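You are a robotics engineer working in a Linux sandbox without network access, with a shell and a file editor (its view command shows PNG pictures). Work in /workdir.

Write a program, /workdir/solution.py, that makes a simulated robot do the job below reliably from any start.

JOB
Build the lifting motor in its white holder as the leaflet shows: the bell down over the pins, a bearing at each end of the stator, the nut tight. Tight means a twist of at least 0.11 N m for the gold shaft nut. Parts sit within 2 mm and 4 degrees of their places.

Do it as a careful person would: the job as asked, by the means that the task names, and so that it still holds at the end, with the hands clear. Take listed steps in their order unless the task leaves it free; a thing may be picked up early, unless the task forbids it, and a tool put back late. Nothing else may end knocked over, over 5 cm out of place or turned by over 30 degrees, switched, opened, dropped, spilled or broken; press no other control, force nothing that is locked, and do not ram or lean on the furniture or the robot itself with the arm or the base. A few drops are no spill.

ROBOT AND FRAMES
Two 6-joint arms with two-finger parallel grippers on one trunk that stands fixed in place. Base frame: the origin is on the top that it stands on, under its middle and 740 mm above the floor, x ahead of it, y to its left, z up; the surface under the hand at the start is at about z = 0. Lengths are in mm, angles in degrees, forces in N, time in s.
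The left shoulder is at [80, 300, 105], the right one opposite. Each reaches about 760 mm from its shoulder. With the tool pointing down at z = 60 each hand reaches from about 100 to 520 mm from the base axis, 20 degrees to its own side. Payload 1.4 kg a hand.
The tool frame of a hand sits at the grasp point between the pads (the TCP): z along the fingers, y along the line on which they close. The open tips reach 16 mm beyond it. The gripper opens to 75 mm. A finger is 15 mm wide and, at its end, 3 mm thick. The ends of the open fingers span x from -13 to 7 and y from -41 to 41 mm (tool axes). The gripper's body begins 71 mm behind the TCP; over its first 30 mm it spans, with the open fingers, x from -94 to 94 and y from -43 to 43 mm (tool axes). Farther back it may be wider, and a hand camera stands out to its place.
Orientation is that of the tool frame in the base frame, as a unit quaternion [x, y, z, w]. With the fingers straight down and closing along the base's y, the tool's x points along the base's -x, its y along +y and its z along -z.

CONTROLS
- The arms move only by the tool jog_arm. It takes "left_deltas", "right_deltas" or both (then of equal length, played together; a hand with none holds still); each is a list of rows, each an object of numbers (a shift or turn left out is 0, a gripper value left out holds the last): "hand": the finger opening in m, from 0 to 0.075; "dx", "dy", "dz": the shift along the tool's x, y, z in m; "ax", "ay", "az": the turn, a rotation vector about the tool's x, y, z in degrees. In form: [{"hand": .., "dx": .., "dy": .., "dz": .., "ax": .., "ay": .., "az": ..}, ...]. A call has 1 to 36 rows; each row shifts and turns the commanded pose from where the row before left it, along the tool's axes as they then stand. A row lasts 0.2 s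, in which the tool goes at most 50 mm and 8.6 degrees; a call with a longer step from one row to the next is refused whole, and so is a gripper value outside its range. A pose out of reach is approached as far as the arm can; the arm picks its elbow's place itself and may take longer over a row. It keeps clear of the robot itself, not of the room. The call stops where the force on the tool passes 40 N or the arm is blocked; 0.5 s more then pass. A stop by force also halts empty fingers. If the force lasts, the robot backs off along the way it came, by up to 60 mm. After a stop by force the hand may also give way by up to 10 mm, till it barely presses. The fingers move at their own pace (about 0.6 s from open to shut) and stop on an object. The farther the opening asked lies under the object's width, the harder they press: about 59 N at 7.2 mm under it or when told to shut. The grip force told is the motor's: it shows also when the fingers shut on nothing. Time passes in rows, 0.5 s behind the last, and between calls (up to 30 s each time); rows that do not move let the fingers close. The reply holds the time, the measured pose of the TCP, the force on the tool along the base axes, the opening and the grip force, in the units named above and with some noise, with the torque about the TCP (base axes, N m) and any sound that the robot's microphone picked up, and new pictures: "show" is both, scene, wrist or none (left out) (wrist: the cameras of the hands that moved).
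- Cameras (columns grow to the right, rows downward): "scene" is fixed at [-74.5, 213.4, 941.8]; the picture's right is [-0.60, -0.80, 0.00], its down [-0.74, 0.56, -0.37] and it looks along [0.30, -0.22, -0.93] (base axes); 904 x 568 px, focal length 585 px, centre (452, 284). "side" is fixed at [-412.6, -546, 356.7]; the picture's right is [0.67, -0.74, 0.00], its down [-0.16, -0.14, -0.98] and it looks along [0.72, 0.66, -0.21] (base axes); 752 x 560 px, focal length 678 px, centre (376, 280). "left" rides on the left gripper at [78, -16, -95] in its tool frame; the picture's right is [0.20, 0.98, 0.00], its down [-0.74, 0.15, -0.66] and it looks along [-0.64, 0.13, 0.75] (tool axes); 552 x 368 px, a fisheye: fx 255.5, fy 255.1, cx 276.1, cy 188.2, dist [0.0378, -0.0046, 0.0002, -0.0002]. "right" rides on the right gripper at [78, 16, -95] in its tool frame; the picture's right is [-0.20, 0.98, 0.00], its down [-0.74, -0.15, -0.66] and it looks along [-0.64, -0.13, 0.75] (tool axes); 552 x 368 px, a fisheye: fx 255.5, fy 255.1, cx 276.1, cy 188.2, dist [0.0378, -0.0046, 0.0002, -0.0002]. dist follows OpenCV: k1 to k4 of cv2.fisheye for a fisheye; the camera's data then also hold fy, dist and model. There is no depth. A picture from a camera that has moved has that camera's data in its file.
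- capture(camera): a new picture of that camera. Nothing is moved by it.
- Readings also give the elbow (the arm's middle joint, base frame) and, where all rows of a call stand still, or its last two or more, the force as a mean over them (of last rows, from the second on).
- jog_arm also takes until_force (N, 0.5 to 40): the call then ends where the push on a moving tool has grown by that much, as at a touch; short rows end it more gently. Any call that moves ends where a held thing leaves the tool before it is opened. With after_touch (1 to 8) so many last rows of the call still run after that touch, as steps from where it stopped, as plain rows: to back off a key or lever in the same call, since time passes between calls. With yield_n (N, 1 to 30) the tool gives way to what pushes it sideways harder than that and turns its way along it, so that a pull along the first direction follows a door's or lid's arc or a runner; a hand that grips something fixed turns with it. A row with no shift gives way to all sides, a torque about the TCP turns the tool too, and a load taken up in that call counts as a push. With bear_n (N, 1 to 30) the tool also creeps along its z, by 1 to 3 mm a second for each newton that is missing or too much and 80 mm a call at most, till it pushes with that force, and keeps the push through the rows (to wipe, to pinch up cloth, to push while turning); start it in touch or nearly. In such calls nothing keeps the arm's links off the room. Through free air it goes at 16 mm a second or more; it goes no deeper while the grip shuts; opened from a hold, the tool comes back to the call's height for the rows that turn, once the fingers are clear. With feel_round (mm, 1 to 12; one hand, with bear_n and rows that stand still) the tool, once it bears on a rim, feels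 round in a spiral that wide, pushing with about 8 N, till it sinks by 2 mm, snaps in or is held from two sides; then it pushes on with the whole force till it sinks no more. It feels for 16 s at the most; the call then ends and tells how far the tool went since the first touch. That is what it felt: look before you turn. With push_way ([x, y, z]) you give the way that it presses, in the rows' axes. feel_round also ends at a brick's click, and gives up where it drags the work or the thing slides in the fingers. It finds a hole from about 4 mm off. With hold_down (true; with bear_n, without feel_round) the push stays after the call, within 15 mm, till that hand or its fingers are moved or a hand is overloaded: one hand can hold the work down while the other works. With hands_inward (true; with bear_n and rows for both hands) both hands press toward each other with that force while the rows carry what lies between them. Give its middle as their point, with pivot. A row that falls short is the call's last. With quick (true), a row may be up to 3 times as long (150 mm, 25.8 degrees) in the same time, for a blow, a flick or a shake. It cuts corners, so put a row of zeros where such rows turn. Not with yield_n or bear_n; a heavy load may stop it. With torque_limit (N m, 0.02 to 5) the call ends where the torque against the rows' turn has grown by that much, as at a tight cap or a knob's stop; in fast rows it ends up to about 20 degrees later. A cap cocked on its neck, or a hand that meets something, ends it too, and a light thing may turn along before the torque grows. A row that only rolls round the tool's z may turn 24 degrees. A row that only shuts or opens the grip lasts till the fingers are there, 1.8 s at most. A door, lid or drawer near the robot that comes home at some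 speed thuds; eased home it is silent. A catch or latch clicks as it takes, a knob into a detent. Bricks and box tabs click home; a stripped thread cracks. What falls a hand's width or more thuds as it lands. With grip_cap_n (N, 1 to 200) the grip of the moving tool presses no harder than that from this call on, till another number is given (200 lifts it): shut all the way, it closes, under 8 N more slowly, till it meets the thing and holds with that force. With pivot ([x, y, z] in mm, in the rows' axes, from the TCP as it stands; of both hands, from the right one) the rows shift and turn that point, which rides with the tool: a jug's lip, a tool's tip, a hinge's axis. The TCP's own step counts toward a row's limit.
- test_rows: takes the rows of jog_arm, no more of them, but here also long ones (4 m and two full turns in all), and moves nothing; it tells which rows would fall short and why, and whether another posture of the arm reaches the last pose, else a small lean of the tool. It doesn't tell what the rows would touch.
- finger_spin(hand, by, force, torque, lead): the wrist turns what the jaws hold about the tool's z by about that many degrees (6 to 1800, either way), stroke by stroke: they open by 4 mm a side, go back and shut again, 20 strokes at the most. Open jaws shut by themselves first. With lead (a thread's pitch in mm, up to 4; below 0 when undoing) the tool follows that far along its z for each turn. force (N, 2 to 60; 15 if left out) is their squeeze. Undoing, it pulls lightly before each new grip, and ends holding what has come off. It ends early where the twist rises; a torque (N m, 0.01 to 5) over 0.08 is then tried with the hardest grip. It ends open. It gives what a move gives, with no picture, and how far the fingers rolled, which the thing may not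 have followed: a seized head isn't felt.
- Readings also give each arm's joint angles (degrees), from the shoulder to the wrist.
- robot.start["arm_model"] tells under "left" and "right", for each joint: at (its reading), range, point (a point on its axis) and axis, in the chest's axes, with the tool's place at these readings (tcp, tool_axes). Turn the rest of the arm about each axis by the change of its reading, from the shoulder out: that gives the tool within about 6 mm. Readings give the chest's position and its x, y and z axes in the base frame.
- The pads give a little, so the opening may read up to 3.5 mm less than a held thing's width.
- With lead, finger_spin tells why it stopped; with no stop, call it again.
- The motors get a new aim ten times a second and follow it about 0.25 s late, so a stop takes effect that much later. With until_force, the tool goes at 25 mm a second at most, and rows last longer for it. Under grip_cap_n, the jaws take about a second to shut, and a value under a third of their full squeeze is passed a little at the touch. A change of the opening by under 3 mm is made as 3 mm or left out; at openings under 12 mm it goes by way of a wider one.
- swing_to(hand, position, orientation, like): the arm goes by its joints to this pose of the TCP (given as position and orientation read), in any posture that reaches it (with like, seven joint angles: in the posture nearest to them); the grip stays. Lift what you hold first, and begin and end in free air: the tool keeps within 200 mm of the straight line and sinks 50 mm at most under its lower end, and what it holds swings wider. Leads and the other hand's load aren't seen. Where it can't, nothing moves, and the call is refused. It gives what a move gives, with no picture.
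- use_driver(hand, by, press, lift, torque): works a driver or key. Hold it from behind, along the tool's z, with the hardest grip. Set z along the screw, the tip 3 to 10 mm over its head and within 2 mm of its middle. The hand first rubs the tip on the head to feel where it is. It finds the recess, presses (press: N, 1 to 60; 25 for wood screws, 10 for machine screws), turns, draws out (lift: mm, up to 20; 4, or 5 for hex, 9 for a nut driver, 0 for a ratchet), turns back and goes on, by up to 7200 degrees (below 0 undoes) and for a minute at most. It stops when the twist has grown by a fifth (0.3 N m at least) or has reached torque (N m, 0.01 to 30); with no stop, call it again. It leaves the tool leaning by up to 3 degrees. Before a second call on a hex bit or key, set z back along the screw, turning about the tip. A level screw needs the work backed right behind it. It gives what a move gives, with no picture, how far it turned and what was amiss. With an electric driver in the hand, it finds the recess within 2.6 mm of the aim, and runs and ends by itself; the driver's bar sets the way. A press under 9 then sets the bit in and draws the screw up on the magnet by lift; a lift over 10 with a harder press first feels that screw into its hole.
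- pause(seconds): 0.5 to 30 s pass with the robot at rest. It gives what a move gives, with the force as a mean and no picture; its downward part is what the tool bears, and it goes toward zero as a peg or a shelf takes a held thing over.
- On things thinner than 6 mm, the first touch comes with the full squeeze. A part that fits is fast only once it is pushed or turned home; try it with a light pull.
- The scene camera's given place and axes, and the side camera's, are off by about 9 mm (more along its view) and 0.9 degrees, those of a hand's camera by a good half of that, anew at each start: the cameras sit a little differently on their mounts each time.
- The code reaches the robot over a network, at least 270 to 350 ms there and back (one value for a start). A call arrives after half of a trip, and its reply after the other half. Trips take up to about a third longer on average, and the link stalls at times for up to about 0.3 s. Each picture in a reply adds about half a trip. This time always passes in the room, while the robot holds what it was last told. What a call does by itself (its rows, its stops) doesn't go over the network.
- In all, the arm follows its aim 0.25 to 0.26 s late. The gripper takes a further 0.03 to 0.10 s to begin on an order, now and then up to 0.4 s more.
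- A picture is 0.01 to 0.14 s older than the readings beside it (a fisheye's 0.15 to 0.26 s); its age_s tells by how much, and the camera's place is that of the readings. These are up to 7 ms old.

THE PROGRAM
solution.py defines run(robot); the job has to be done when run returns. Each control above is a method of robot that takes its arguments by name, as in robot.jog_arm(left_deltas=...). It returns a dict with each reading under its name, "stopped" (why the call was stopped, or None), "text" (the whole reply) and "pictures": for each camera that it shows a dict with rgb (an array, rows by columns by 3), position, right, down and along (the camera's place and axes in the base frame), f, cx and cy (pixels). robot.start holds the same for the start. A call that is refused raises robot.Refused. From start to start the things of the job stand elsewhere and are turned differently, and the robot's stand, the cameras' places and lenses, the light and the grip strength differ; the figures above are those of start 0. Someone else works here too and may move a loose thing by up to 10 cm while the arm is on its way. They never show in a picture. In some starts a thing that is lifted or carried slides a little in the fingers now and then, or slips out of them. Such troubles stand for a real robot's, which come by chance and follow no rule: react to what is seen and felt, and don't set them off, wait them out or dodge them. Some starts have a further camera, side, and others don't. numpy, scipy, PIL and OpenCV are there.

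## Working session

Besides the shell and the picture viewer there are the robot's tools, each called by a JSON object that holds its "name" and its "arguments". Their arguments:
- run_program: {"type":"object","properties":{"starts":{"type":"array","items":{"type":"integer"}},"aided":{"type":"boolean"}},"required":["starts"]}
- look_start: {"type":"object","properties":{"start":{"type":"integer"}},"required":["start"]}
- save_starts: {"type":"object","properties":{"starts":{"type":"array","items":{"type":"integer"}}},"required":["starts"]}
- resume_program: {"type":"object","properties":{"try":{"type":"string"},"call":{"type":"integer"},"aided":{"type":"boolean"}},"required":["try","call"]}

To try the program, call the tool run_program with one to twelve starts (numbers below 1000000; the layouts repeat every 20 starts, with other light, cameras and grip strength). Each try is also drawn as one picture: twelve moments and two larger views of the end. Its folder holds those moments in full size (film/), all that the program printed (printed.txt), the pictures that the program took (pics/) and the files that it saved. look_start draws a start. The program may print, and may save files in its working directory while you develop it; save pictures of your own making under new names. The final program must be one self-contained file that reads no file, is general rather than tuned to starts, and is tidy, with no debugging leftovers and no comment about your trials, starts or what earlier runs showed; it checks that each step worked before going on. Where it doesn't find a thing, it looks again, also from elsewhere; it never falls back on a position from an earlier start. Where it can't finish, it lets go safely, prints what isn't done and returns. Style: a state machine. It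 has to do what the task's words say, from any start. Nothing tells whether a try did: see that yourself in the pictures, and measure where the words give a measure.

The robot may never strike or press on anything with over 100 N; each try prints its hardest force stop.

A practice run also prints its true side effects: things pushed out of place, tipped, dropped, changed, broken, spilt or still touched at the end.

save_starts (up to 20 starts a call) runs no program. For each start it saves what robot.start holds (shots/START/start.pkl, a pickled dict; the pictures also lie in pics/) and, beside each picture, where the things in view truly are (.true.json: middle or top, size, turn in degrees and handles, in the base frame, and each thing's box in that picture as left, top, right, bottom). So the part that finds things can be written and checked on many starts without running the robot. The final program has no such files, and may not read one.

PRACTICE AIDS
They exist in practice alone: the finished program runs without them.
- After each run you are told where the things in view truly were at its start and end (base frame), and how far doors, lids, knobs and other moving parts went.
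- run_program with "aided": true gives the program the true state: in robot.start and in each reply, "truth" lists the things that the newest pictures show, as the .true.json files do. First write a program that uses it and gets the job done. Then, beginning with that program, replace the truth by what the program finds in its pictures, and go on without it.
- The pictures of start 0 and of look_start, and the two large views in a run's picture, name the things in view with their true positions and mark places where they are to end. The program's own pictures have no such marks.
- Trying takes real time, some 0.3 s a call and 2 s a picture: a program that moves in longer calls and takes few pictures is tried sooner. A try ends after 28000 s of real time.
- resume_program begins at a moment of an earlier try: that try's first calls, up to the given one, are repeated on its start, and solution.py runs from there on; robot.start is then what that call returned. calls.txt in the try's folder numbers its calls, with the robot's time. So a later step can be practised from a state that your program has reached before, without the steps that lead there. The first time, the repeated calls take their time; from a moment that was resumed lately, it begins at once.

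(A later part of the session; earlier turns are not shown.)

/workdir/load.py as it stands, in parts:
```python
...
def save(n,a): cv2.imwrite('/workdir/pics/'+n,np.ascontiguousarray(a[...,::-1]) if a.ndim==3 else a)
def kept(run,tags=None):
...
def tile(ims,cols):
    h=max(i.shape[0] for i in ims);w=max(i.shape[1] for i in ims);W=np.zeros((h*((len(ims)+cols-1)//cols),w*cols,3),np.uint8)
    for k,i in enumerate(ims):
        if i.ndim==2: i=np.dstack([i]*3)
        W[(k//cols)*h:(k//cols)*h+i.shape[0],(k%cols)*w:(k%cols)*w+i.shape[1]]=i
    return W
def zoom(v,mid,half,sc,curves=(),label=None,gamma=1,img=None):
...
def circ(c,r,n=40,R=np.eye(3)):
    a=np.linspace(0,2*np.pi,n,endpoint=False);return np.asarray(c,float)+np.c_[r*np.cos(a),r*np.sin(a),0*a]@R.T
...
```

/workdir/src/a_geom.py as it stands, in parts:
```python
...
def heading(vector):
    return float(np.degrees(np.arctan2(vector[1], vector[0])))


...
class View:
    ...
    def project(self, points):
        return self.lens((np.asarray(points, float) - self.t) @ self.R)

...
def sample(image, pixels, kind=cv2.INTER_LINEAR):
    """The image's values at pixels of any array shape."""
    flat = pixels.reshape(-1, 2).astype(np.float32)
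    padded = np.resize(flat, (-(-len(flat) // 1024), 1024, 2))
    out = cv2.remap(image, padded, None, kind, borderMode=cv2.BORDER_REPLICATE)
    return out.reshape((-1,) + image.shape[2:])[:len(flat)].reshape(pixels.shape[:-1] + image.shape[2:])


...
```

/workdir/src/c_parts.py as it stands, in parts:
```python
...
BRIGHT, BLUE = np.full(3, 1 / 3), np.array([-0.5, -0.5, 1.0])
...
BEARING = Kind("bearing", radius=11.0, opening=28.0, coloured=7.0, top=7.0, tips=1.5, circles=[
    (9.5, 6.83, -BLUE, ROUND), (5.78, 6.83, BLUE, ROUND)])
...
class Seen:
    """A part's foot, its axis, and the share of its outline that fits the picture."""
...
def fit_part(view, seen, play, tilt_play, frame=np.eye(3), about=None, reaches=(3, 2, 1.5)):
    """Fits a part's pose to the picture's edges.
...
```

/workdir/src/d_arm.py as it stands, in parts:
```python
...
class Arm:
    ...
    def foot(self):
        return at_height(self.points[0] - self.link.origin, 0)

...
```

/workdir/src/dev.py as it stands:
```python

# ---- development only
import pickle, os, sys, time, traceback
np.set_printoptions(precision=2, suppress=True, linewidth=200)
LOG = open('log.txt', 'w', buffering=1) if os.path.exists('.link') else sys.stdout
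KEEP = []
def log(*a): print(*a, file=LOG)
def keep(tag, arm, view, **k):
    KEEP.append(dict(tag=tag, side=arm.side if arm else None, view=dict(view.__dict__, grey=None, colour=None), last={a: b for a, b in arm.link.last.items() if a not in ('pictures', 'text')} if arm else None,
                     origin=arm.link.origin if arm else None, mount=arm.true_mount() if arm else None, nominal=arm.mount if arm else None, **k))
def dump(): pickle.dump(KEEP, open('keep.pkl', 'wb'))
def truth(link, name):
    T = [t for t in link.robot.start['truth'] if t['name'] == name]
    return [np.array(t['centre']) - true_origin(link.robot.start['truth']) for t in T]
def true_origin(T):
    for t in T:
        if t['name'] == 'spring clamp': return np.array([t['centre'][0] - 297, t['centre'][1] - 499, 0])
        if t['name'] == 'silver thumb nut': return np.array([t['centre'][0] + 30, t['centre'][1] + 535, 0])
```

{"name": "run_program", "arguments": {"starts": [44,40,42,46,47,48,49,50,51,53,54,55]}}

```text
start 44: the program ran to its end; ended at 822 s after 464 calls; force stops 0; side effects: none; picture: runs/030_start44/film.png
truly, at the start (base frame, mm): red motor bell middle [262.0, 63.0, 24.0], turned 8.0 degrees; ball bearing middle [319.0, 258.0, 24.0], turned -122.0 degrees; wound stator middle [160.0, -202.0, 16.0], turned -153.0 degrees; ball bearing middle [265.0, 174.0, 24.0], turned -122.0 degrees; gold shaft nut middle [292.0, 216.0, 28.0], turned 58.0 degrees; bearing peg board middle [292.0, 216.0, 13.0], turned -122.0 degrees; green cell middle [334.0, -461.0, 41.0], turned 90.0 degrees; green cell middle [334.0, -507.0, 41.0], turned 90.0 degrees; leaflet middle [561.0, -100.0, 133.0], turned -91.0 degrees; spring clamp middle [581.0, 439.0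, 13.0], turned 125.0 degrees; wooden cell rack middle [334.0, -530.0, 15.0], turned -90.0 degrees; green cell middle [334.0, -553.0, 41.0], turned 90.0 degrees; green cell middle [334.0, -599.0, 41.0], turned 90.0 degrees; silver thumb nut middle [254.0, -595.0, 8.0], turned 90.0 degrees
truly, at the end (base frame, mm): red motor bell middle [284.0, -60.0, 32.0], turned -44.0 degrees; ball bearing middle [284.0, -60.0, 19.0], turned 95.0 degrees; wound stator middle [284.0, -60.0, 31.0], turned -107.0 degrees; ball bearing middle [284.0, -60.0, 43.0], turned 104.0 degrees; gold shaft nut middle [284.0, -60.0, 56.0], turned 55.0 degrees; green cell middle [334.0, -461.0, 41.0], turned 90.0 degrees; green cell middle [334.0, -507.0, 41.0], turned 90.0 degrees; bearing peg board middle [292.0, 216.0, 13.0], turned -122.0 degrees; green cell middle [334.0, -553.0, 41.0], turned 90.0 degrees; wooden cell rack middle [334.0, -530.0, 15.0], turned -90.0 degrees; silver thumb nut middle [254.0, -595.0, 8.0], turned 90.0 degrees; green cell middle [334.0, -599.0, 41.0], turned 90.0 degrees; white pack shell middle [299.0, -730.0, 49.0], turned -90.0 degrees; spring clamp middle [581.0, 439.0, 13.0], turned 125.0 degrees
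The nut takes a twist of 0.22 N m.
The motor is built and the nut is tight.

start 40: the program ran to its end; ended at 677 s after 369 calls; force stops 0; side effects: none; picture: runs/030_start40/film.png
truly, at the start (base frame, mm): red motor bell middle [126.0, 89.0, 24.0], turned 170.0 degrees; ball bearing middle [300.0, 207.0, 24.0], turned -81.0 degrees; wound stator middle [239.0, -194.0, 16.0], turned 83.0 degrees; ball bearing middle [317.0, 108.0, 24.0], turned -81.0 degrees; gold shaft nut middle [308.0, 158.0, 28.0], turned 99.0 degrees; leaflet middle [531.0, -169.0, 133.0], turned -105.0 degrees; bearing peg board middle [308.0, 158.0, 13.0], turned -81.0 degrees; spring clamp middle [531.0, 439.0, 13.0], turned 125.0 degrees; green cell middle [284.0, -461.0, 41.0], turned 90.0 degrees; green cell middle [284.0, -507.0, 41.0], turned 90.0 degrees; wooden cell rack middle [284.0, -530.0, 15.0], turned -90.0 degrees; green cell middle [284.0, -553.0, 41.0], turned 90.0 degrees; green cell middle [284.0, -599.0, 41.0], turned 90.0 degrees; silver thumb nut middle [204.0, -595.0, 8.0], turned 90.0 degrees
truly, at the end (base frame, mm): red motor bell middle [234.0, -60.0, 32.0], turned 136.0 degrees; ball bearing middle [234.0, -60.0, 19.0], turned -164.0 degrees; wound stator middle [234.0, -59.0, 31.0], turned 88.0 degrees; ball bearing middle [234.0, -60.0, 43.0], turned -123.0 degrees; gold shaft nut middle [234.0, -60.0, 56.0], turned 104.0 degrees; green cell middle [284.0, -461.0, 41.0], turned 90.0 degrees; green cell middle [284.0, -507.0, 41.0], turned 90.0 degrees; green cell middle [284.0, -553.0, 41.0], turned 90.0 degrees; wooden cell rack middle [284.0, -530.0, 15.0], turned -90.0 degrees; silver thumb nut middle [204.0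, -595.0, 8.0], turned 90.0 degrees; green cell middle [284.0, -599.0, 41.0], turned 90.0 degrees; bearing peg board middle [308.0, 158.0, 13.0], turned -81.0 degrees; white pack shell middle [249.0, -730.0, 49.0], turned -90.0 degrees; spring clamp middle [531.0, 439.0, 13.0], turned 125.0 degrees; leaflet middle [531.0, -169.0, 133.0], turned -105.0 degrees
The nut takes a twist of 0.24 N m.
The motor is built and the nut is tight.

start 42: the program ran to its end; ended at 688 s after 364 calls; force stops 0; side effects: none; picture: runs/030_start42/film.png
truly, at the start (base frame, mm): red motor bell middle [179.0, 102.0, 24.0], turned -45.0 degrees; ball bearing middle [373.0, 274.0, 24.0], turned -80.0 degrees; wound stator middle [344.0, -200.0, 16.0], turned 129.0 degrees; ball bearing middle [390.0, 175.0, 24.0], turned -80.0 degrees; gold shaft nut middle [382.0, 224.0, 28.0], turned 100.0 degrees; bearing peg board middle [382.0, 224.0, 13.0], turned -80.0 degrees; green cell middle [334.0, -411.0, 41.0], turned 90.0 degrees; green cell middle [334.0, -457.0, 41.0], turned 90.0 degrees; wooden cell rack middle [334.0, -480.0, 15.0], turned -90.0 degrees; green cell middle [334.0, -503.0, 41.0], turned 90.0 degrees; green cell middle [334.0, -549.0, 41.0], turned 90.0 degrees; spring clamp middle [581.0, 489.0, 13.0], turned 125.0 degrees; silver thumb nut middle [254.0, -545.0, 8.0], turned 90.0 degrees; leaflet middle [605.0, 62.0, 133.0], turned -84.0 degrees; white pack shell middle [299.0, -680.0, 49.0], turned -90.0 degrees; leaflet middle [588.0, -680.0, 133.0], turned -90.0 degrees
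truly, at the end (base frame, mm): red motor bell middle [284.0, -10.0, 32.0], turned -44.0 degrees; ball bearing middle [284.0, -10.0, 43.0], turned -135.0 degrees; wound stator middle [284.0, -9.0, 31.0], turned 146.0 degrees; ball bearing middle [284.0, -10.0, 19.0], turned -130.0 degrees; gold shaft nut middle [284.0, -10.0, 56.0], turned 96.0 degrees; green cell middle [334.0, -411.0, 41.0], turned 90.0 degrees; green cell middle [334.0, -457.0, 41.0], turned 90.0 degrees; green cell middle [334.0, -503.0, 41.0], turned 90.0 degrees; wooden cell rack middle [334.0, -480.0, 15.0], turned -90.0 degrees; silver thumb nut middle [254.0, -545.0, 8.0], turned 90.0 degrees; green cell middle [334.0, -549.0, 41.0], turned 90.0 degrees; bearing peg board middle [382.0, 224.0, 13.0], turned -80.0 degrees; white pack shell middle [299.0, -680.0, 49.0], turned -90.0 degrees; spring clamp middle [581.0, 489.0, 13.0], turned 125.0 degrees
The nut takes a twist of 0.25 N m.
The motor is built and the nut is tight.

start 46: the program ran to its end; ended at 796 s after 454 calls; force stops 0; side effects: none; picture: runs/030_start46/film.png
truly, at the start (base frame, mm): red motor bell middle [121.0, -88.0, 24.0], turned -59.0 degrees; ball bearing middle [386.0, 183.0, 24.0], turned -109.0 degrees; wound stator middle [392.0, -254.0, 16.0], turned -138.0 degrees; ball bearing middle [355.0, 88.0, 24.0], turned -109.0 degrees; gold shaft nut middle [371.0, 135.0, 28.0], turned 71.0 degrees; bearing peg board middle [371.0, 135.0, 13.0], turned -109.0 degrees; spring clamp middle [581.0, 389.0, 13.0], turned 125.0 degrees; green cell middle [334.0, -511.0, 41.0], turned 90.0 degrees; leaflet middle [583.0, -120.0, 133.0], turned -96.0 degrees; green cell middle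 [334.0, -557.0, 41.0], turned 90.0 degrees; wooden cell rack middle [334.0, -580.0, 15.0], turned -90.0 degrees; green cell middle [334.0, -603.0, 41.0], turned 90.0 degrees; green cell middle [334.0, -649.0, 41.0], turned 90.0 degrees; silver thumb nut middle [254.0, -645.0, 8.0], turned 90.0 degrees
truly, at the end (base frame, mm): red motor bell middle [284.0, -110.0, 32.0], turned -44.0 degrees; ball bearing middle [284.0, -110.0, 19.0], turned -168.0 degrees; wound stator middle [284.0, -110.0, 31.0], turned -161.0 degrees; ball bearing middle [284.0, -110.0, 43.0], turned -159.0 degrees; gold shaft nut middle [284.0, -110.0, 56.0], turned 73.0 degrees; green cell middle [334.0, -511.0, 41.0], turned 90.0 degrees; green cell middle [334.0, -557.0, 41.0], turned 90.0 degrees; wooden cell rack middle [334.0, -580.0, 15.0], turned -90.0 degrees; green cell middle [334.0, -603.0, 41.0], turned 90.0 degrees; silver thumb nut middle [254.0, -645.0, 8.0], turned 90.0 degrees; green cell middle [334.0, -649.0, 41.0], turned 90.0 degrees; bearing peg board middle [371.0, 136.0, 13.0], turned -109.0 degrees; spring clamp middle [581.0, 389.0, 13.0], turned 125.0 degrees; white pack shell middle [299.0, -780.0, 49.0], turned -90.0 degrees
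lift: the stator slipped out of the fingers
The nut takes a twist of 0.34 N m.
The motor is built and the nut is tight.

start 47: the program ran to its end; ended at 731 s after 424 calls; force stops 0; side effects: none; picture: runs/030_start47/film.png
truly, at the start (base frame, mm): red motor bell middle [198.0, -22.0, 24.0], turned -55.0 degrees; ball bearing middle [263.0, 216.0, 24.0], turned -68.0 degrees; wound stator middle [311.0, -303.0, 16.0], turned 137.0 degrees; ball bearing middle [301.0, 124.0, 24.0], turned -68.0 degrees; gold shaft nut middle [282.0, 170.0, 28.0], turned 112.0 degrees; bearing peg board middle [282.0, 170.0, 13.0], turned -68.0 degrees; leaflet middle [545.0, -119.0, 133.0], turned -89.0 degrees; spring clamp middle [581.0, 389.0, 13.0], turned 125.0 degrees; green cell middle [334.0, -511.0, 41.0], turned 90.0 degrees; green cell middle [334.0, -557.0, 41.0], turned 90.0 degrees; wooden cell rack middle [334.0, -580.0, 15.0], turned -90.0 degrees; green cell middle [334.0, -603.0, 41.0], turned 90.0 degrees; green cell middle [334.0, -649.0, 41.0], turned 90.0 degrees
truly, at the end (base frame, mm): red motor bell middle [284.0, -110.0, 32.0], turned -104.0 degrees; ball bearing middle [284.0, -110.0, 19.0], turned -123.0 degrees; wound stator middle [284.0, -111.0, 31.0], turned 150.0 degrees; ball bearing middle [284.0, -110.0, 43.0], turned -114.0 degrees; gold shaft nut middle [284.0, -110.0, 56.0], turned 72.0 degrees; bearing peg board middle [281.0, 171.0, 13.0], turned -68.0 degrees; green cell middle [334.0, -511.0, 41.0], turned 90.0 degrees; green cell middle [334.0, -557.0, 41.0], turned 90.0 degrees; wooden cell rack middle [334.0, -580.0, 15.0], turned -90.0 degrees; green cell middle [334.0, -603.0, 41.0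], turned 90.0 degrees; green cell middle [334.0, -649.0, 41.0], turned 90.0 degrees; spring clamp middle [581.0, 389.0, 13.0], turned 125.0 degrees
The nut takes a twist of 0.27 N m.
The motor is built and the nut is tight.

start 48: the program ran to its end; ended at 900 s after 511 calls; force stops 0; side effects: none; picture: runs/030_start48/film.png
truly, at the start (base frame, mm): red motor bell middle [242.0, 40.0, 24.0], turned 52.0 degrees; ball bearing middle [337.0, 200.0, 24.0], turned -88.0 degrees; wound stator middle [219.0, -209.0, 16.0], turned -13.0 degrees; ball bearing middle [340.0, 100.0, 24.0], turned -88.0 degrees; gold shaft nut middle [339.0, 150.0, 28.0], turned 92.0 degrees; bearing peg board middle [339.0, 150.0, 13.0], turned -88.0 degrees; spring clamp middle [581.0, 389.0, 13.0], turned 125.0 degrees; leaflet middle [550.0, -113.0, 133.0], turned -93.0 degrees; green cell middle [334.0, -511.0, 41.0], turned 90.0 degrees; green cell middle [334.0, -557.0, 41.0], turned 90.0 degrees; wooden cell rack middle [334.0, -580.0, 15.0], turned -90.0 degrees; green cell middle [334.0, -603.0, 41.0], turned 90.0 degrees; green cell middle [334.0, -649.0, 41.0], turned 90.0 degrees; silver thumb nut middle [254.0, -645.0, 8.0], turned 90.0 degrees
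truly, at the end (base frame, mm): red motor bell middle [284.0, -110.0, 32.0], turned 16.0 degrees; ball bearing middle [284.0, -110.0, 43.0], turned -143.0 degrees; wound stator middle [284.0, -110.0, 31.0], turned -136.0 degrees; ball bearing middle [284.0, -110.0, 19.0], turned -130.0 degrees; gold shaft nut middle [284.0, -110.0, 56.0], turned 71.0 degrees; green cell middle [334.0, -511.0, 41.0], turned 90.0 degrees; green cell middle [334.0, -557.0, 41.0], turned 90.0 degrees; bearing peg board middle [338.0, 150.0, 13.0], turned -88.0 degrees; wooden cell rack middle [334.0, -580.0, 15.0], turned -90.0 degrees; green cell middle [334.0, -603.0, 41.0], turned 90.0 degrees; green cell middle [334.0, -649.0, 41.0], turned 90.0 degrees; spring clamp middle [581.0, 389.0, 13.0], turned 125.0 degrees
carry: the stator slipped out of the fingers
The nut takes a twist of 0.29 N m.
The motor is built and the nut is tight.

start 49: the program ran to its end; ended at 770 s after 431 calls; force stops 0; side effects: none; picture: runs/030_start49/film.png
truly, at the start (base frame, mm): red motor bell middle [197.0, -14.0, 24.0], turned 141.0 degrees; ball bearing middle [326.0, 132.0, 24.0], turned -106.0 degrees; wound stator middle [223.0, -278.0, 16.0], turned 103.0 degrees; ball bearing middle [298.0, 36.0, 24.0], turned -106.0 degrees; gold shaft nut middle [312.0, 84.0, 28.0], turned 74.0 degrees; leaflet middle [608.0, -286.0, 133.0], turned -98.0 degrees; spring clamp middle [581.0, 339.0, 13.0], turned 125.0 degrees; bearing peg board middle [312.0, 84.0, 13.0], turned -106.0 degrees; green cell middle [334.0, -561.0, 41.0], turned 90.0 degrees; green cell middle [334.0, -607.0, 41.0], turned 90.0 degrees; wooden cell rack middle [334.0, -630.0, 15.0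], turned -90.0 degrees; green cell middle [334.0, -653.0, 41.0], turned 90.0 degrees; green cell middle [334.0, -699.0, 41.0], turned 90.0 degrees; silver thumb nut middle [254.0, -695.0, 8.0], turned 90.0 degrees
truly, at the end (base frame, mm): red motor bell middle [284.0, -160.0, 32.0], turned 76.0 degrees; ball bearing middle [284.0, -160.0, 19.0], turned -151.0 degrees; wound stator middle [284.0, -160.0, 31.0], turned 148.0 degrees; ball bearing middle [284.0, -160.0, 43.0], turned -47.0 degrees; gold shaft nut middle [284.0, -160.0, 56.0], turned -3.0 degrees; green cell middle [334.0, -561.0, 41.0], turned 90.0 degrees; green cell middle [334.0, -607.0, 41.0], turned 90.0 degrees; bearing peg board middle [312.0, 84.0, 13.0], turned -106.0 degrees; wooden cell rack middle [334.0, -630.0, 15.0], turned -90.0 degrees; green cell middle [334.0, -653.0, 41.0], turned 90.0 degrees; silver thumb nut middle [254.0, -695.0, 8.0], turned 90.0 degrees; green cell middle [334.0, -699.0, 41.0], turned 90.0 degrees; spring clamp middle [581.0, 339.0, 13.0], turned 125.0 degrees; white pack shell middle [299.0, -830.0, 49.0], turned -90.0 degrees; leaflet middle [608.0, -286.0, 133.0], turned -98.0 degrees
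The nut takes a twist of 0.23 N m.
The motor is built and the nut is tight.

start 50: the program ran to its end; ended at 732 s after 413 calls; force stops 0; side effects: none; picture: runs/030_start50/film.png
truly, at the start (base frame, mm): red motor bell middle [104.0, 30.0, 24.0], turned -113.0 degrees; ball bearing middle [391.0, 213.0, 24.0], turned -102.0 degrees; wound stator middle [379.0, -267.0, 16.0], turned 155.0 degrees; ball bearing middle [370.0, 115.0, 24.0], turned -102.0 degrees; gold shaft nut middle [381.0, 164.0, 28.0], turned 78.0 degrees; green cell middle [334.0, -411.0, 41.0], turned 90.0 degrees; bearing peg board middle [381.0, 164.0, 13.0], turned -102.0 degrees; green cell middle [334.0, -457.0, 41.0], turned 90.0 degrees; leaflet middle [555.0, -154.0, 133.0], turned -93.0 degrees; wooden cell rack middle [334.0, -480.0, 15.0], turned -90.0 degrees; green cell middle [334.0, -503.0, 41.0], turned 90.0 degrees; green cell middle [334.0, -549.0, 41.0], turned 90.0 degrees; spring clamp middle [581.0, 489.0, 13.0], turned 125.0 degrees; silver thumb nut middle [254.0, -545.0, 8.0], turned 90.0 degrees; white pack shell middle [299.0, -680.0, 49.0], turned -90.0 degrees; leaflet middle [588.0, -680.0, 133.0], turned -90.0 degrees
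truly, at the end (base frame, mm): red motor bell middle [284.0, -10.0, 32.0], turned -104.0 degrees; ball bearing middle [284.0, -10.0, 19.0], turned -160.0 degrees; wound stator middle [284.0, -9.0, 31.0], turned 119.0 degrees; ball bearing middle [284.0, -10.0, 43.0], turned -147.0 degrees; gold shaft nut middle [284.0, -10.0, 56.0], turned 85.0 degrees; green cell middle [334.0, -411.0, 41.0], turned 90.0 degrees; green cell middle [334.0, -457.0, 41.0], turned 90.0 degrees; green cell middle [334.0, -503.0, 41.0], turned 90.0 degrees; wooden cell rack middle [334.0, -480.0, 15.0], turned -90.0 degrees; silver thumb nut middle [254.0, -545.0, 8.0], turned 90.0 degrees; green cell middle [334.0, -549.0, 41.0], turned 90.0 degrees; white pack shell middle [299.0, -680.0, 49.0], turned -90.0 degrees; bearing peg board middle [380.0, 164.0, 13.0], turned -102.0 degrees; spring clamp middle [581.0, 489.0, 13.0], turned 125.0 degrees; leaflet middle [555.0, -154.0, 133.0], turned -93.0 degrees
The nut takes a twist of 0.34 N m.
The motor is built and the nut is tight.

start 51: the program ran to its end; ended at 764 s after 409 calls; force stops 0; side effects: none; picture: runs/030_start51/film.png
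truly, at the start (base frame, mm): red motor bell middle [328.0, 6.0, 24.0], turned -36.0 degrees; ball bearing middle [255.0, 190.0, 24.0], turned -89.0 degrees; wound stator middle [248.0, -261.0, 16.0], turned -159.0 degrees; ball bearing middle [257.0, 90.0, 24.0], turned -89.0 degrees; gold shaft nut middle [256.0, 140.0, 28.0], turned 91.0 degrees; leaflet middle [567.0, -209.0, 133.0], turned -73.0 degrees; spring clamp middle [581.0, 389.0, 13.0], turned 125.0 degrees; bearing peg board middle [256.0, 140.0, 13.0], turned -89.0 degrees; green cell middle [334.0, -511.0, 41.0], turned 90.0 degrees; green cell middle [334.0, -557.0, 41.0], turned 90.0 degrees; wooden cell rack middle [334.0, -580.0, 15.0], turned -90.0 degrees; green cell middle [334.0, -603.0, 41.0], turned 90.0 degrees; green cell middle [334.0, -649.0, 41.0], turned 90.0 degrees; silver thumb nut middle [254.0, -645.0, 8.0], turned 90.0 degrees
truly, at the end (base frame, mm): red motor bell middle [284.0, -110.0, 32.0], turned -164.0 degrees; wound stator middle [283.0, -110.0, 31.0], turned -165.0 degrees; ball bearing middle [284.0, -110.0, 43.0], turned -45.0 degrees; gold shaft nut middle [284.0, -110.0, 56.0], turned 76.0 degrees; green cell middle [334.0, -511.0, 41.0], turned 90.0 degrees; green cell middle [334.0, -557.0, 41.0], turned 90.0 degrees; bearing peg board middle [256.0, 141.0, 13.0], turned -89.0 degrees; wooden cell rack middle [334.0, -580.0, 15.0], turned -90.0 degrees; green cell middle [334.0, -603.0, 41.0], turned 90.0 degrees; green cell middle [334.0, -649.0, 41.0], turned 90.0 degrees; spring clamp middle [581.0, 389.0, 13.0], turned 125.0 degrees; leaflet middle [567.0, -209.0, 133.0], turned -73.0 degrees
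The nut takes a twist of 0.27 N m.
The motor is built and the nut is tight.

start 53: the program ran to its end; ended at 746 s after 423 calls; force stops 0; side effects: none; picture: runs/030_start53/film.png
truly, at the start (base frame, mm): red motor bell middle [241.0, -9.0, 24.0], turned -116.0 degrees; ball bearing middle [269.0, 198.0, 24.0], turned -120.0 degrees; wound stator middle [345.0, -227.0, 16.0], turned -76.0 degrees; ball bearing middle [219.0, 111.0, 24.0], turned -120.0 degrees; gold shaft nut middle [244.0, 154.0, 28.0], turned 60.0 degrees; leaflet middle [564.0, -272.0, 133.0], turned -74.0 degrees; bearing peg board middle [244.0, 154.0, 13.0], turned -120.0 degrees; spring clamp middle [581.0, 389.0, 13.0], turned 125.0 degrees; green cell middle [334.0, -511.0, 41.0], turned 90.0 degrees; green cell middle [334.0, -557.0, 41.0], turned 90.0 degrees; wooden cell rack middle [334.0, -580.0, 15.0], turned -90.0 degrees; green cell middle [334.0, -603.0, 41.0], turned 90.0 degrees; green cell middle [334.0, -649.0, 41.0], turned 90.0 degrees; silver thumb nut middle [254.0, -645.0, 8.0], turned 90.0 degrees
truly, at the end (base frame, mm): red motor bell middle [284.0, -110.0, 32.0], turned -164.0 degrees; ball bearing middle [284.0, -110.0, 19.0], turned -168.0 degrees; wound stator middle [284.0, -110.0, 31.0], turned -59.0 degrees; ball bearing middle [284.0, -110.0, 43.0], turned -90.0 degrees; gold shaft nut middle [284.0, -110.0, 56.0], turned 30.0 degrees; green cell middle [334.0, -511.0, 41.0], turned 90.0 degrees; bearing peg board middle [244.0, 154.0, 13.0], turned -120.0 degrees; green cell middle [334.0, -557.0, 41.0], turned 90.0 degrees; wooden cell rack middle [334.0, -580.0, 15.0], turned -90.0 degrees; green cell middle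 [334.0, -603.0, 41.0], turned 90.0 degrees; green cell middle [334.0, -649.0, 41.0], turned 90.0 degrees; spring clamp middle [581.0, 389.0, 13.0], turned 125.0 degrees; leaflet middle [564.0, -272.0, 133.0], turned -74.0 degrees; white pack shell middle [299.0, -780.0, 49.0], turned -90.0 degrees
The nut takes a twist of 0.36 N m.
The motor is built and the nut is tight.

start 54: the program ran to its end; ended at 664 s after 343 calls; force stops 0; side effects: none; picture: runs/030_start54/film.png
truly, at the start (base frame, mm): red motor bell middle [206.0, 138.0, 24.0], turned -20.0 degrees; ball bearing middle [429.0, 263.0, 24.0], turned -122.0 degrees; wound stator middle [199.0, -169.0, 16.0], turned -14.0 degrees; ball bearing middle [376.0, 178.0, 24.0], turned -122.0 degrees; gold shaft nut middle [403.0, 220.0, 28.0], turned 58.0 degrees; bearing peg board middle [403.0, 220.0, 13.0], turned -122.0 degrees; green cell middle [284.0, -411.0, 41.0], turned 90.0 degrees; green cell middle [284.0, -457.0, 41.0], turned 90.0 degrees; wooden cell rack middle [284.0, -480.0, 15.0], turned -90.0 degrees; green cell middle [284.0, -503.0, 41.0], turned 90.0 degrees; leaflet middle [466.0, -113.0, 133.0], turned -82.0 degrees; spring clamp middle [531.0, 489.0, 13.0], turned 125.0 degrees; green cell middle [284.0, -549.0, 41.0], turned 90.0 degrees; silver thumb nut middle [204.0, -545.0, 8.0], turned 90.0 degrees; white pack shell middle [249.0, -680.0, 49.0], turned -90.0 degrees; leaflet middle [538.0, -680.0, 133.0], turned -90.0 degrees
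truly, at the end (base frame, mm): red motor bell middle [234.0, -10.0, 32.0], turned -44.0 degrees; ball bearing middle [234.0, -10.0, 19.0], turned 168.0 degrees; wound stator middle [234.0, -10.0, 31.0], turned 27.0 degrees; ball bearing middle [234.0, -10.0, 43.0], turned 117.0 degrees; gold shaft nut middle [234.0, -10.0, 56.0], turned 32.0 degrees; green cell middle [284.0, -411.0, 41.0], turned 90.0 degrees; green cell middle [284.0, -457.0, 41.0], turned 90.0 degrees; green cell middle [284.0, -503.0, 41.0], turned 90.0 degrees; wooden cell rack middle [284.0, -480.0, 15.0], turned -90.0 degrees; silver thumb nut middle [204.0, -545.0, 8.0], turned 90.0 degrees; green cell middle [284.0, -549.0, 41.0], turned 90.0 degrees; bearing peg board middle [403.0, 220.0, 13.0], turned -122.0 degrees; white pack shell middle [249.0, -680.0, 49.0], turned -90.0 degrees; spring clamp middle [531.0, 489.0, 13.0], turned 125.0 degrees; leaflet middle [466.0, -113.0, 133.0], turned -82.0 degrees; leaflet middle [538.0, -680.0, 133.0], turned -90.0 degrees
The nut takes a twist of 0.24 N m.
The motor is built and the nut is tight.

start 55: the program ran to its end; ended at 638 s after 347 calls; force stops 0; side effects: none; picture: runs/030_start55/film.png
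truly, at the start (base frame, mm): red motor bell middle [94.0, 69.0, 24.0], turned 40.0 degrees; ball bearing middle [311.0, 198.0, 24.0], turned -78.0 degrees; wound stator middle [238.0, -139.0, 16.0], turned -123.0 degrees; ball bearing middle [332.0, 100.0, 24.0], turned -78.0 degrees; gold shaft nut middle [321.0, 149.0, 28.0], turned 102.0 degrees; green cell middle [284.0, -361.0, 41.0], turned 90.0 degrees; green cell middle [284.0, -407.0, 41.0], turned 90.0 degrees; bearing peg board middle [321.0, 149.0, 13.0], turned -78.0 degrees; wooden cell rack middle [284.0, -430.0, 15.0], turned -90.0 degrees; green cell middle [284.0, -453.0, 41.0], turned 90.0 degrees; green cell middle [284.0, -499.0, 41.0], turned 90.0 degrees; spring clamp middle [531.0, 539.0, 13.0], turned 125.0 degrees; silver thumb nut middle [204.0, -495.0, 8.0], turned 90.0 degrees; leaflet middle [559.0, 3.0, 133.0], turned -88.0 degrees; leaflet middle [538.0, -630.0, 133.0], turned -90.0 degrees; white pack shell middle [249.0, -630.0, 49.0], turned -90.0 degrees
truly, at the end (base frame, mm): red motor bell middle [234.0, 40.0, 32.0], turned 16.0 degrees; ball bearing middle [234.0, 40.0, 19.0], turned -131.0 degrees; wound stator middle [234.0, 40.0, 31.0], turned -161.0 degrees; ball bearing middle [234.0, 40.0, 43.0], turned -116.0 degrees; gold shaft nut middle [234.0, 40.0, 56.0], turned 115.0 degrees; green cell middle [284.0, -361.0, 41.0], turned 90.0 degrees; green cell middle [284.0, -407.0, 41.0], turned 90.0 degrees; green cell middle [284.0, -453.0, 41.0], turned 90.0 degrees; wooden cell rack middle [284.0, -430.0, 15.0], turned -90.0 degrees; green cell middle [284.0, -499.0, 41.0], turned 90.0 degrees; silver thumb nut middle [204.0, -495.0, 8.0], turned 90.0 degrees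; white pack shell middle [249.0, -630.0, 49.0], turned -90.0 degrees; bearing peg board middle [321.0, 149.0, 13.0], turned -78.0 degrees; spring clamp middle [531.0, 539.0, 13.0], turned 125.0 degrees; leaflet middle [538.0, -630.0, 133.0], turned -90.0 degrees
The nut takes a twist of 0.28 N m.
The motor is built and the nut is tight.
```

```bash
cd /workdir; python3 st.py '030*' | cut -c1-150; for d in runs/030*; do echo -n "$(basename $d): "; grep -E "^ *[0-9.]+ [a-z_]+ [0-9]+$" $d/log.txt | awk '{print $2}' | grep -v -E "^(find|plan|approach|grip|lift|carry|align|lower|release|check|screw|regrip|survey|calibrate|clear)$" | tr '\n' ' '; grep CHECK $d/log.txt | awk '{printf "%.2f/%.1f ", $(NF-1), $NF}'; echo; done
```

```text
bell 12 drift [0.6 1.3 2. ] max stuck [5 2 1 1 2 0 0 1]
     030_start49 4.0 first [0.37, 0.52, 17.78] at [0.3, -0.2, 17.31, -0.26, 0.1]
     030_start51 7.0 first [1.56, 0.72, 16.9] at [0.09, 0.19, 11.22, 0.02, -0.01]
     030_start53 4.0 first [-1.15, 0.82, 16.98] at [-0.0, -0.47, 11.66, -0.05, -0.36]
b1 12 drift [0.7 1.5 2.2] max stuck [11  1]
stator 12 drift [0.6 1.2 1.4] max stuck [11  0  0  0  0  1]
     030_start53 5.0 first [0.53, 0.48, 58.22] at [2.75, 1.4, 54.73, 0.03, -0.1]
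b2 12 drift [0.5 1.  1.8] max stuck [7 4 0 0 1]
     030_start50 4.0 first [0.36, 1.79, 55.98] at [0.9, -1.33, 55.45, 0.1, -0.31]
nut 12 drift [0.8 1.3 1.3] max stuck [1 8 1 2]
030_start40: tighten 0.79/-1.3 0.92/-0.1 0.88/1.2 0.85/-0.1 0.75/0.5 
030_start42: tighten 0.85/-1.4 0.90/0.8 0.85/0.2 0.89/0.1 0.59/0.7 
030_start44: press_home press_home press_home press_home set_down tighten 0.82/-0.7 0.48/3.3 0.59/3.5 0.49/-2.6 0.85/0.5 0.59/2.4 0.52/2.0 0.57/-2.4 0.59/-0.6 
030_start46: recover press_home set_down tighten 0.90/-0.5 0.90/0.2 0.85/0.2 0.95/3.7 0.87/-0.2 0.61/-0.4 
030_start47: press_home set_down tighten 0.88/-1.1 0.82/-0.0 0.85/0.5 0.92/3.8 0.87/-0.9 0.61/-1.0 
030_start48: recover review hunt pick_up set_down hunt pick_up set_down set_down tighten 0.91/0.5 0.87/-0.0 0.84/0.6 0.85/-0.5 0.55/0.1 
030_start49: press_home set_down tighten 0.89/-0.4 0.82/0.4 0.85/-0.2 1.00/4.4 0.87/0.3 0.62/0.1 
030_start50: tighten 0.92/-0.9 0.92/0.4 0.81/-0.5 0.84/-0.6 0.61/-0.2 
030_start51: set_down tighten 0.86/-0.6 0.89/0.2 0.85/-0.3 0.87/-0.0 0.66/0.2 
030_start53: set_down tighten 0.91/-0.4 0.82/-0.1 0.87/-0.5 0.87/0.7 0.54/-0.3 
030_start54: tighten 0.85/-0.8 0.84/0.1 0.82/0.7 0.90/0.3 0.57/-0.5 
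030_start55: tighten 0.90/-1.2 0.90/0.4 0.87/0.5 0.87/-0.3 0.68/0.5 
```

View /workdir/runs/030_start51/film.png

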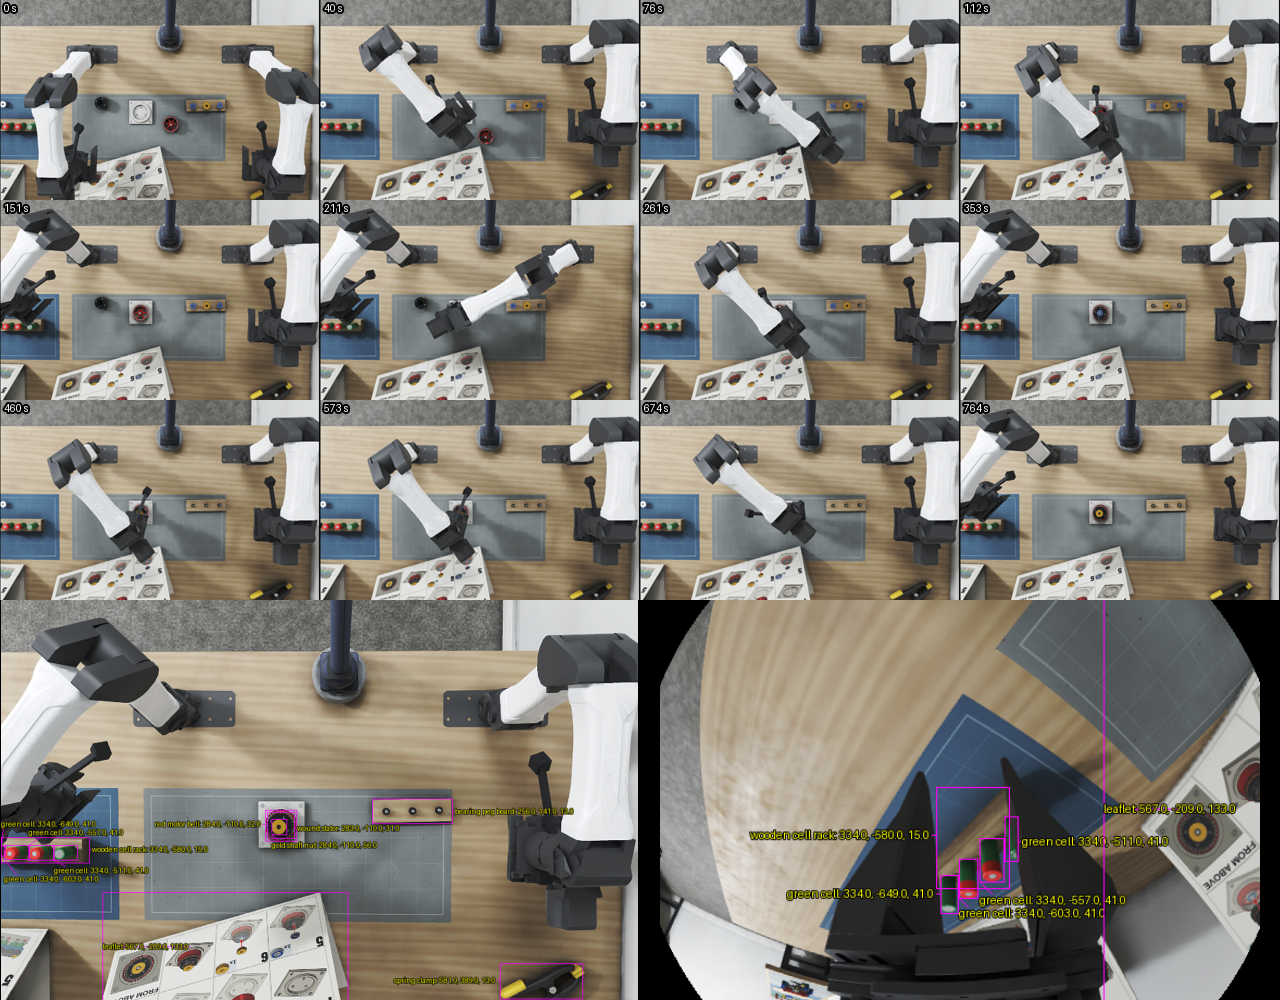

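```bash
cd /workdir && cat > t44.py <<'E'
from load import *
ims=[]
for run,idx in (('030_start44',[1,2,3,5,6,7]),('030_start49',[1,3,4])):
  K=kept(run,['check'])
  for i in idx:
    v=K[i]['view'];z=15 if (i<4 and run.endswith('44')) or i==1 else 40
    s=fit_part(v,Seen(BEARING,[0,0,z]),(1,1,3),3)
    ims.append(zoom(v,v.project([0,0,z+7.]),28,6,[v.project(circ(s.foot+[0,0,6.83],r,20)) for r in (9.5,5.78)],label=f'{run[-2:]} {i} {s.foot.round(1)} {s.quality:.2f}'))
save('m.png',tile(ims,3))
E
OMP_NUM_THREADS=1 python3 t44.py
```

```text
(no output)
```

View /workdir/pics/m.png

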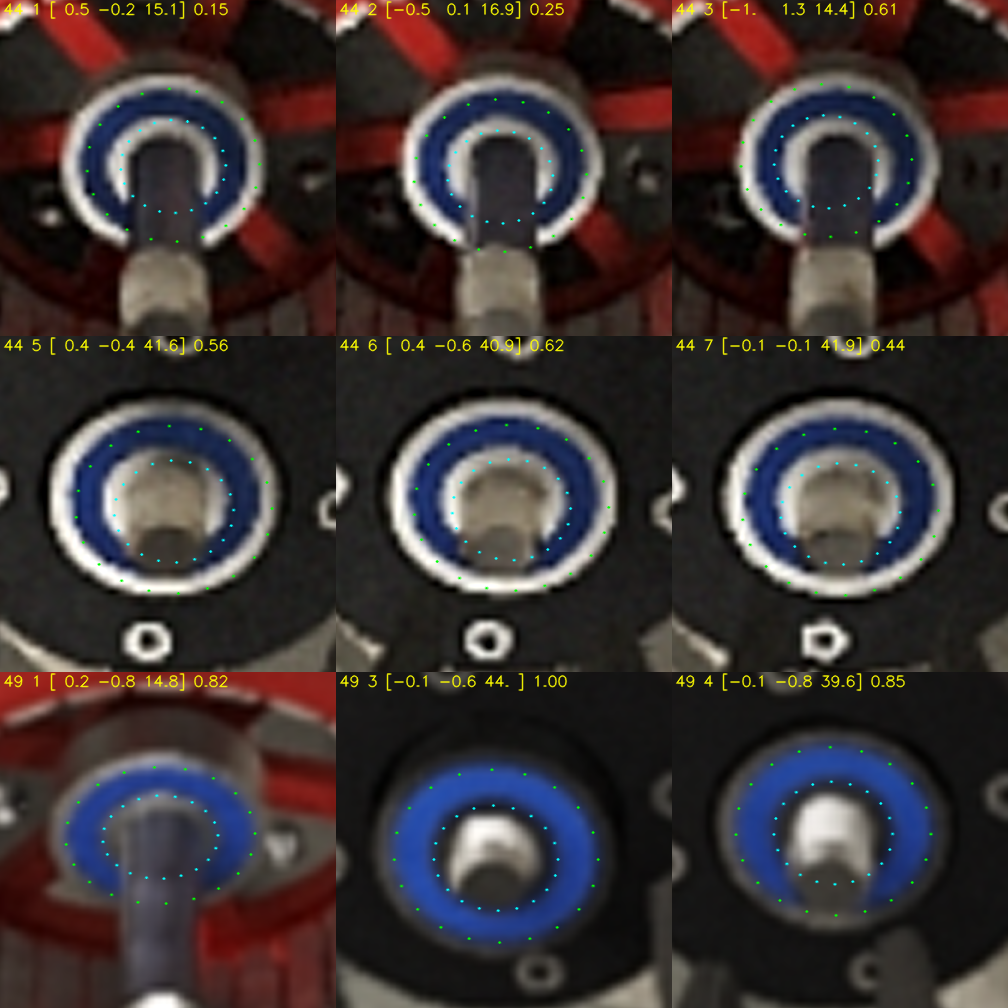

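```bash
cd /workdir && cat > t44b.py <<'E'
from load import *
np.set_printoptions(precision=2,suppress=True,linewidth=220)
for run,i,z in (('030_start44',1,15),('030_start44',6,40),('030_start49',4,40)):
    v=kept(run,['check'])[i]['view']
    s=fit_part(v,Seen(BEARING,[0,0,z]),(1,1,.05),.1,reaches=(3,3,3))
    f=heading(v.t-s.foot);print(run,s.foot,s.quality,'px/mm',v.focal[0]/np.linalg.norm(v.t-s.foot))
    rs=np.arange(4,12.6,.5);P=[]
    for r in rs:
        a=np.radians(f+np.r_[np.arange(-110,-20,5),np.arange(20,110,5)]);P.append(sample(v.colour,v.project(s.foot+np.c_[r*np.cos(a),r*np.sin(a),0*a+6.83]),cv2.INTER_CUBIC).mean(0))
    P=np.array(P);print(' r',rs);print(' B',P@BLUE);print(' L',P@BRIGHT);print(' R',P[:,0]); print(' b/L',P@BLUE/(P@BRIGHT+.2))
E
OMP_NUM_THREADS=1 python3 t44b.py
```

```text
030_start44 [-0.22  0.33 15.  ] 0.6065573770491803 px/mm 1.4437029570175102
 r [ 4.   4.5  5.   5.5  6.   6.5  7.   7.5  8.   8.5  9.   9.5 10.  10.5 11.  11.5 12.  12.5]
 B [ 0.11  0.2   0.27  0.33  0.37  0.4   0.49  0.55  0.55  0.47  0.4   0.36  0.3   0.2   0.07 -0.06 -0.13 -0.13]
 L [0.99 1.63 1.95 1.83 1.3  0.71 0.49 0.49 0.5  0.45 0.76 1.41 1.79 1.7  1.23 0.66 0.39 0.38]
 R [0.94 1.55 1.83 1.68 1.14 0.53 0.27 0.24 0.25 0.24 0.58 1.25 1.66 1.63 1.24 0.76 0.53 0.54]
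 b/L [ 0.1   0.11  0.13  0.16  0.24  0.44  0.71  0.79  0.78  0.72  0.41  0.22  0.15  0.11  0.05 -0.07 -0.21 -0.23]
030_start44 [-0.09 -0.99 40.  ] 0.47540983606557374 px/mm 1.623591891172429
 r [ 4.   4.5  5.   5.5  6.   6.5  7.   7.5  8.   8.5  9.   9.5 10.  10.5 11.  11.5 12.  12.5]
 B [0.03 0.09 0.17 0.28 0.37 0.46 0.54 0.59 0.65 0.68 0.63 0.54 0.43 0.32 0.23 0.15 0.07 0.02]
 L [1.23 1.33 1.46 1.58 1.5  1.27 0.96 0.63 0.6  0.74 0.88 1.08 1.3  1.42 1.45 1.23 0.79 0.38]
 R [1.23 1.3  1.39 1.46 1.33 1.07 0.72 0.37 0.31 0.43 0.6  0.84 1.11 1.27 1.35 1.16 0.75 0.37]
 b/L [0.02 0.06 0.1  0.15 0.22 0.31 0.46 0.71 0.81 0.72 0.58 0.43 0.29 0.2  0.14 0.1  0.07 0.03]
030_start49 [-0.54 -0.89 40.  ] 0.8524590163934426 px/mm 1.6417598149980053
 r [ 4.   4.5  5.   5.5  6.   6.5  7.   7.5  8.   8.5  9.   9.5 10.  10.5 11.  11.5 12.  12.5]
 B [ 0.06  0.06  0.15  0.35  0.62  0.89  1.06  1.13  1.13  1.04  0.83  0.53  0.26  0.1   0.02 -0.   -0.    0.01]
 L [0.9  0.51 0.4  0.48 0.62 0.76 0.82 0.84 0.85 0.84 0.79 0.68 0.62 0.58 0.42 0.2  0.09 0.14]
 R [0.88 0.49 0.34 0.33 0.34 0.35 0.34 0.32 0.32 0.36 0.41 0.45 0.51 0.54 0.41 0.2  0.1  0.14]
 b/L [ 0.06  0.08  0.25  0.52  0.76  0.92  1.03  1.09  1.08  1.    0.84  0.6   0.32  0.13  0.04 -0.01 -0.02  0.03]
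```

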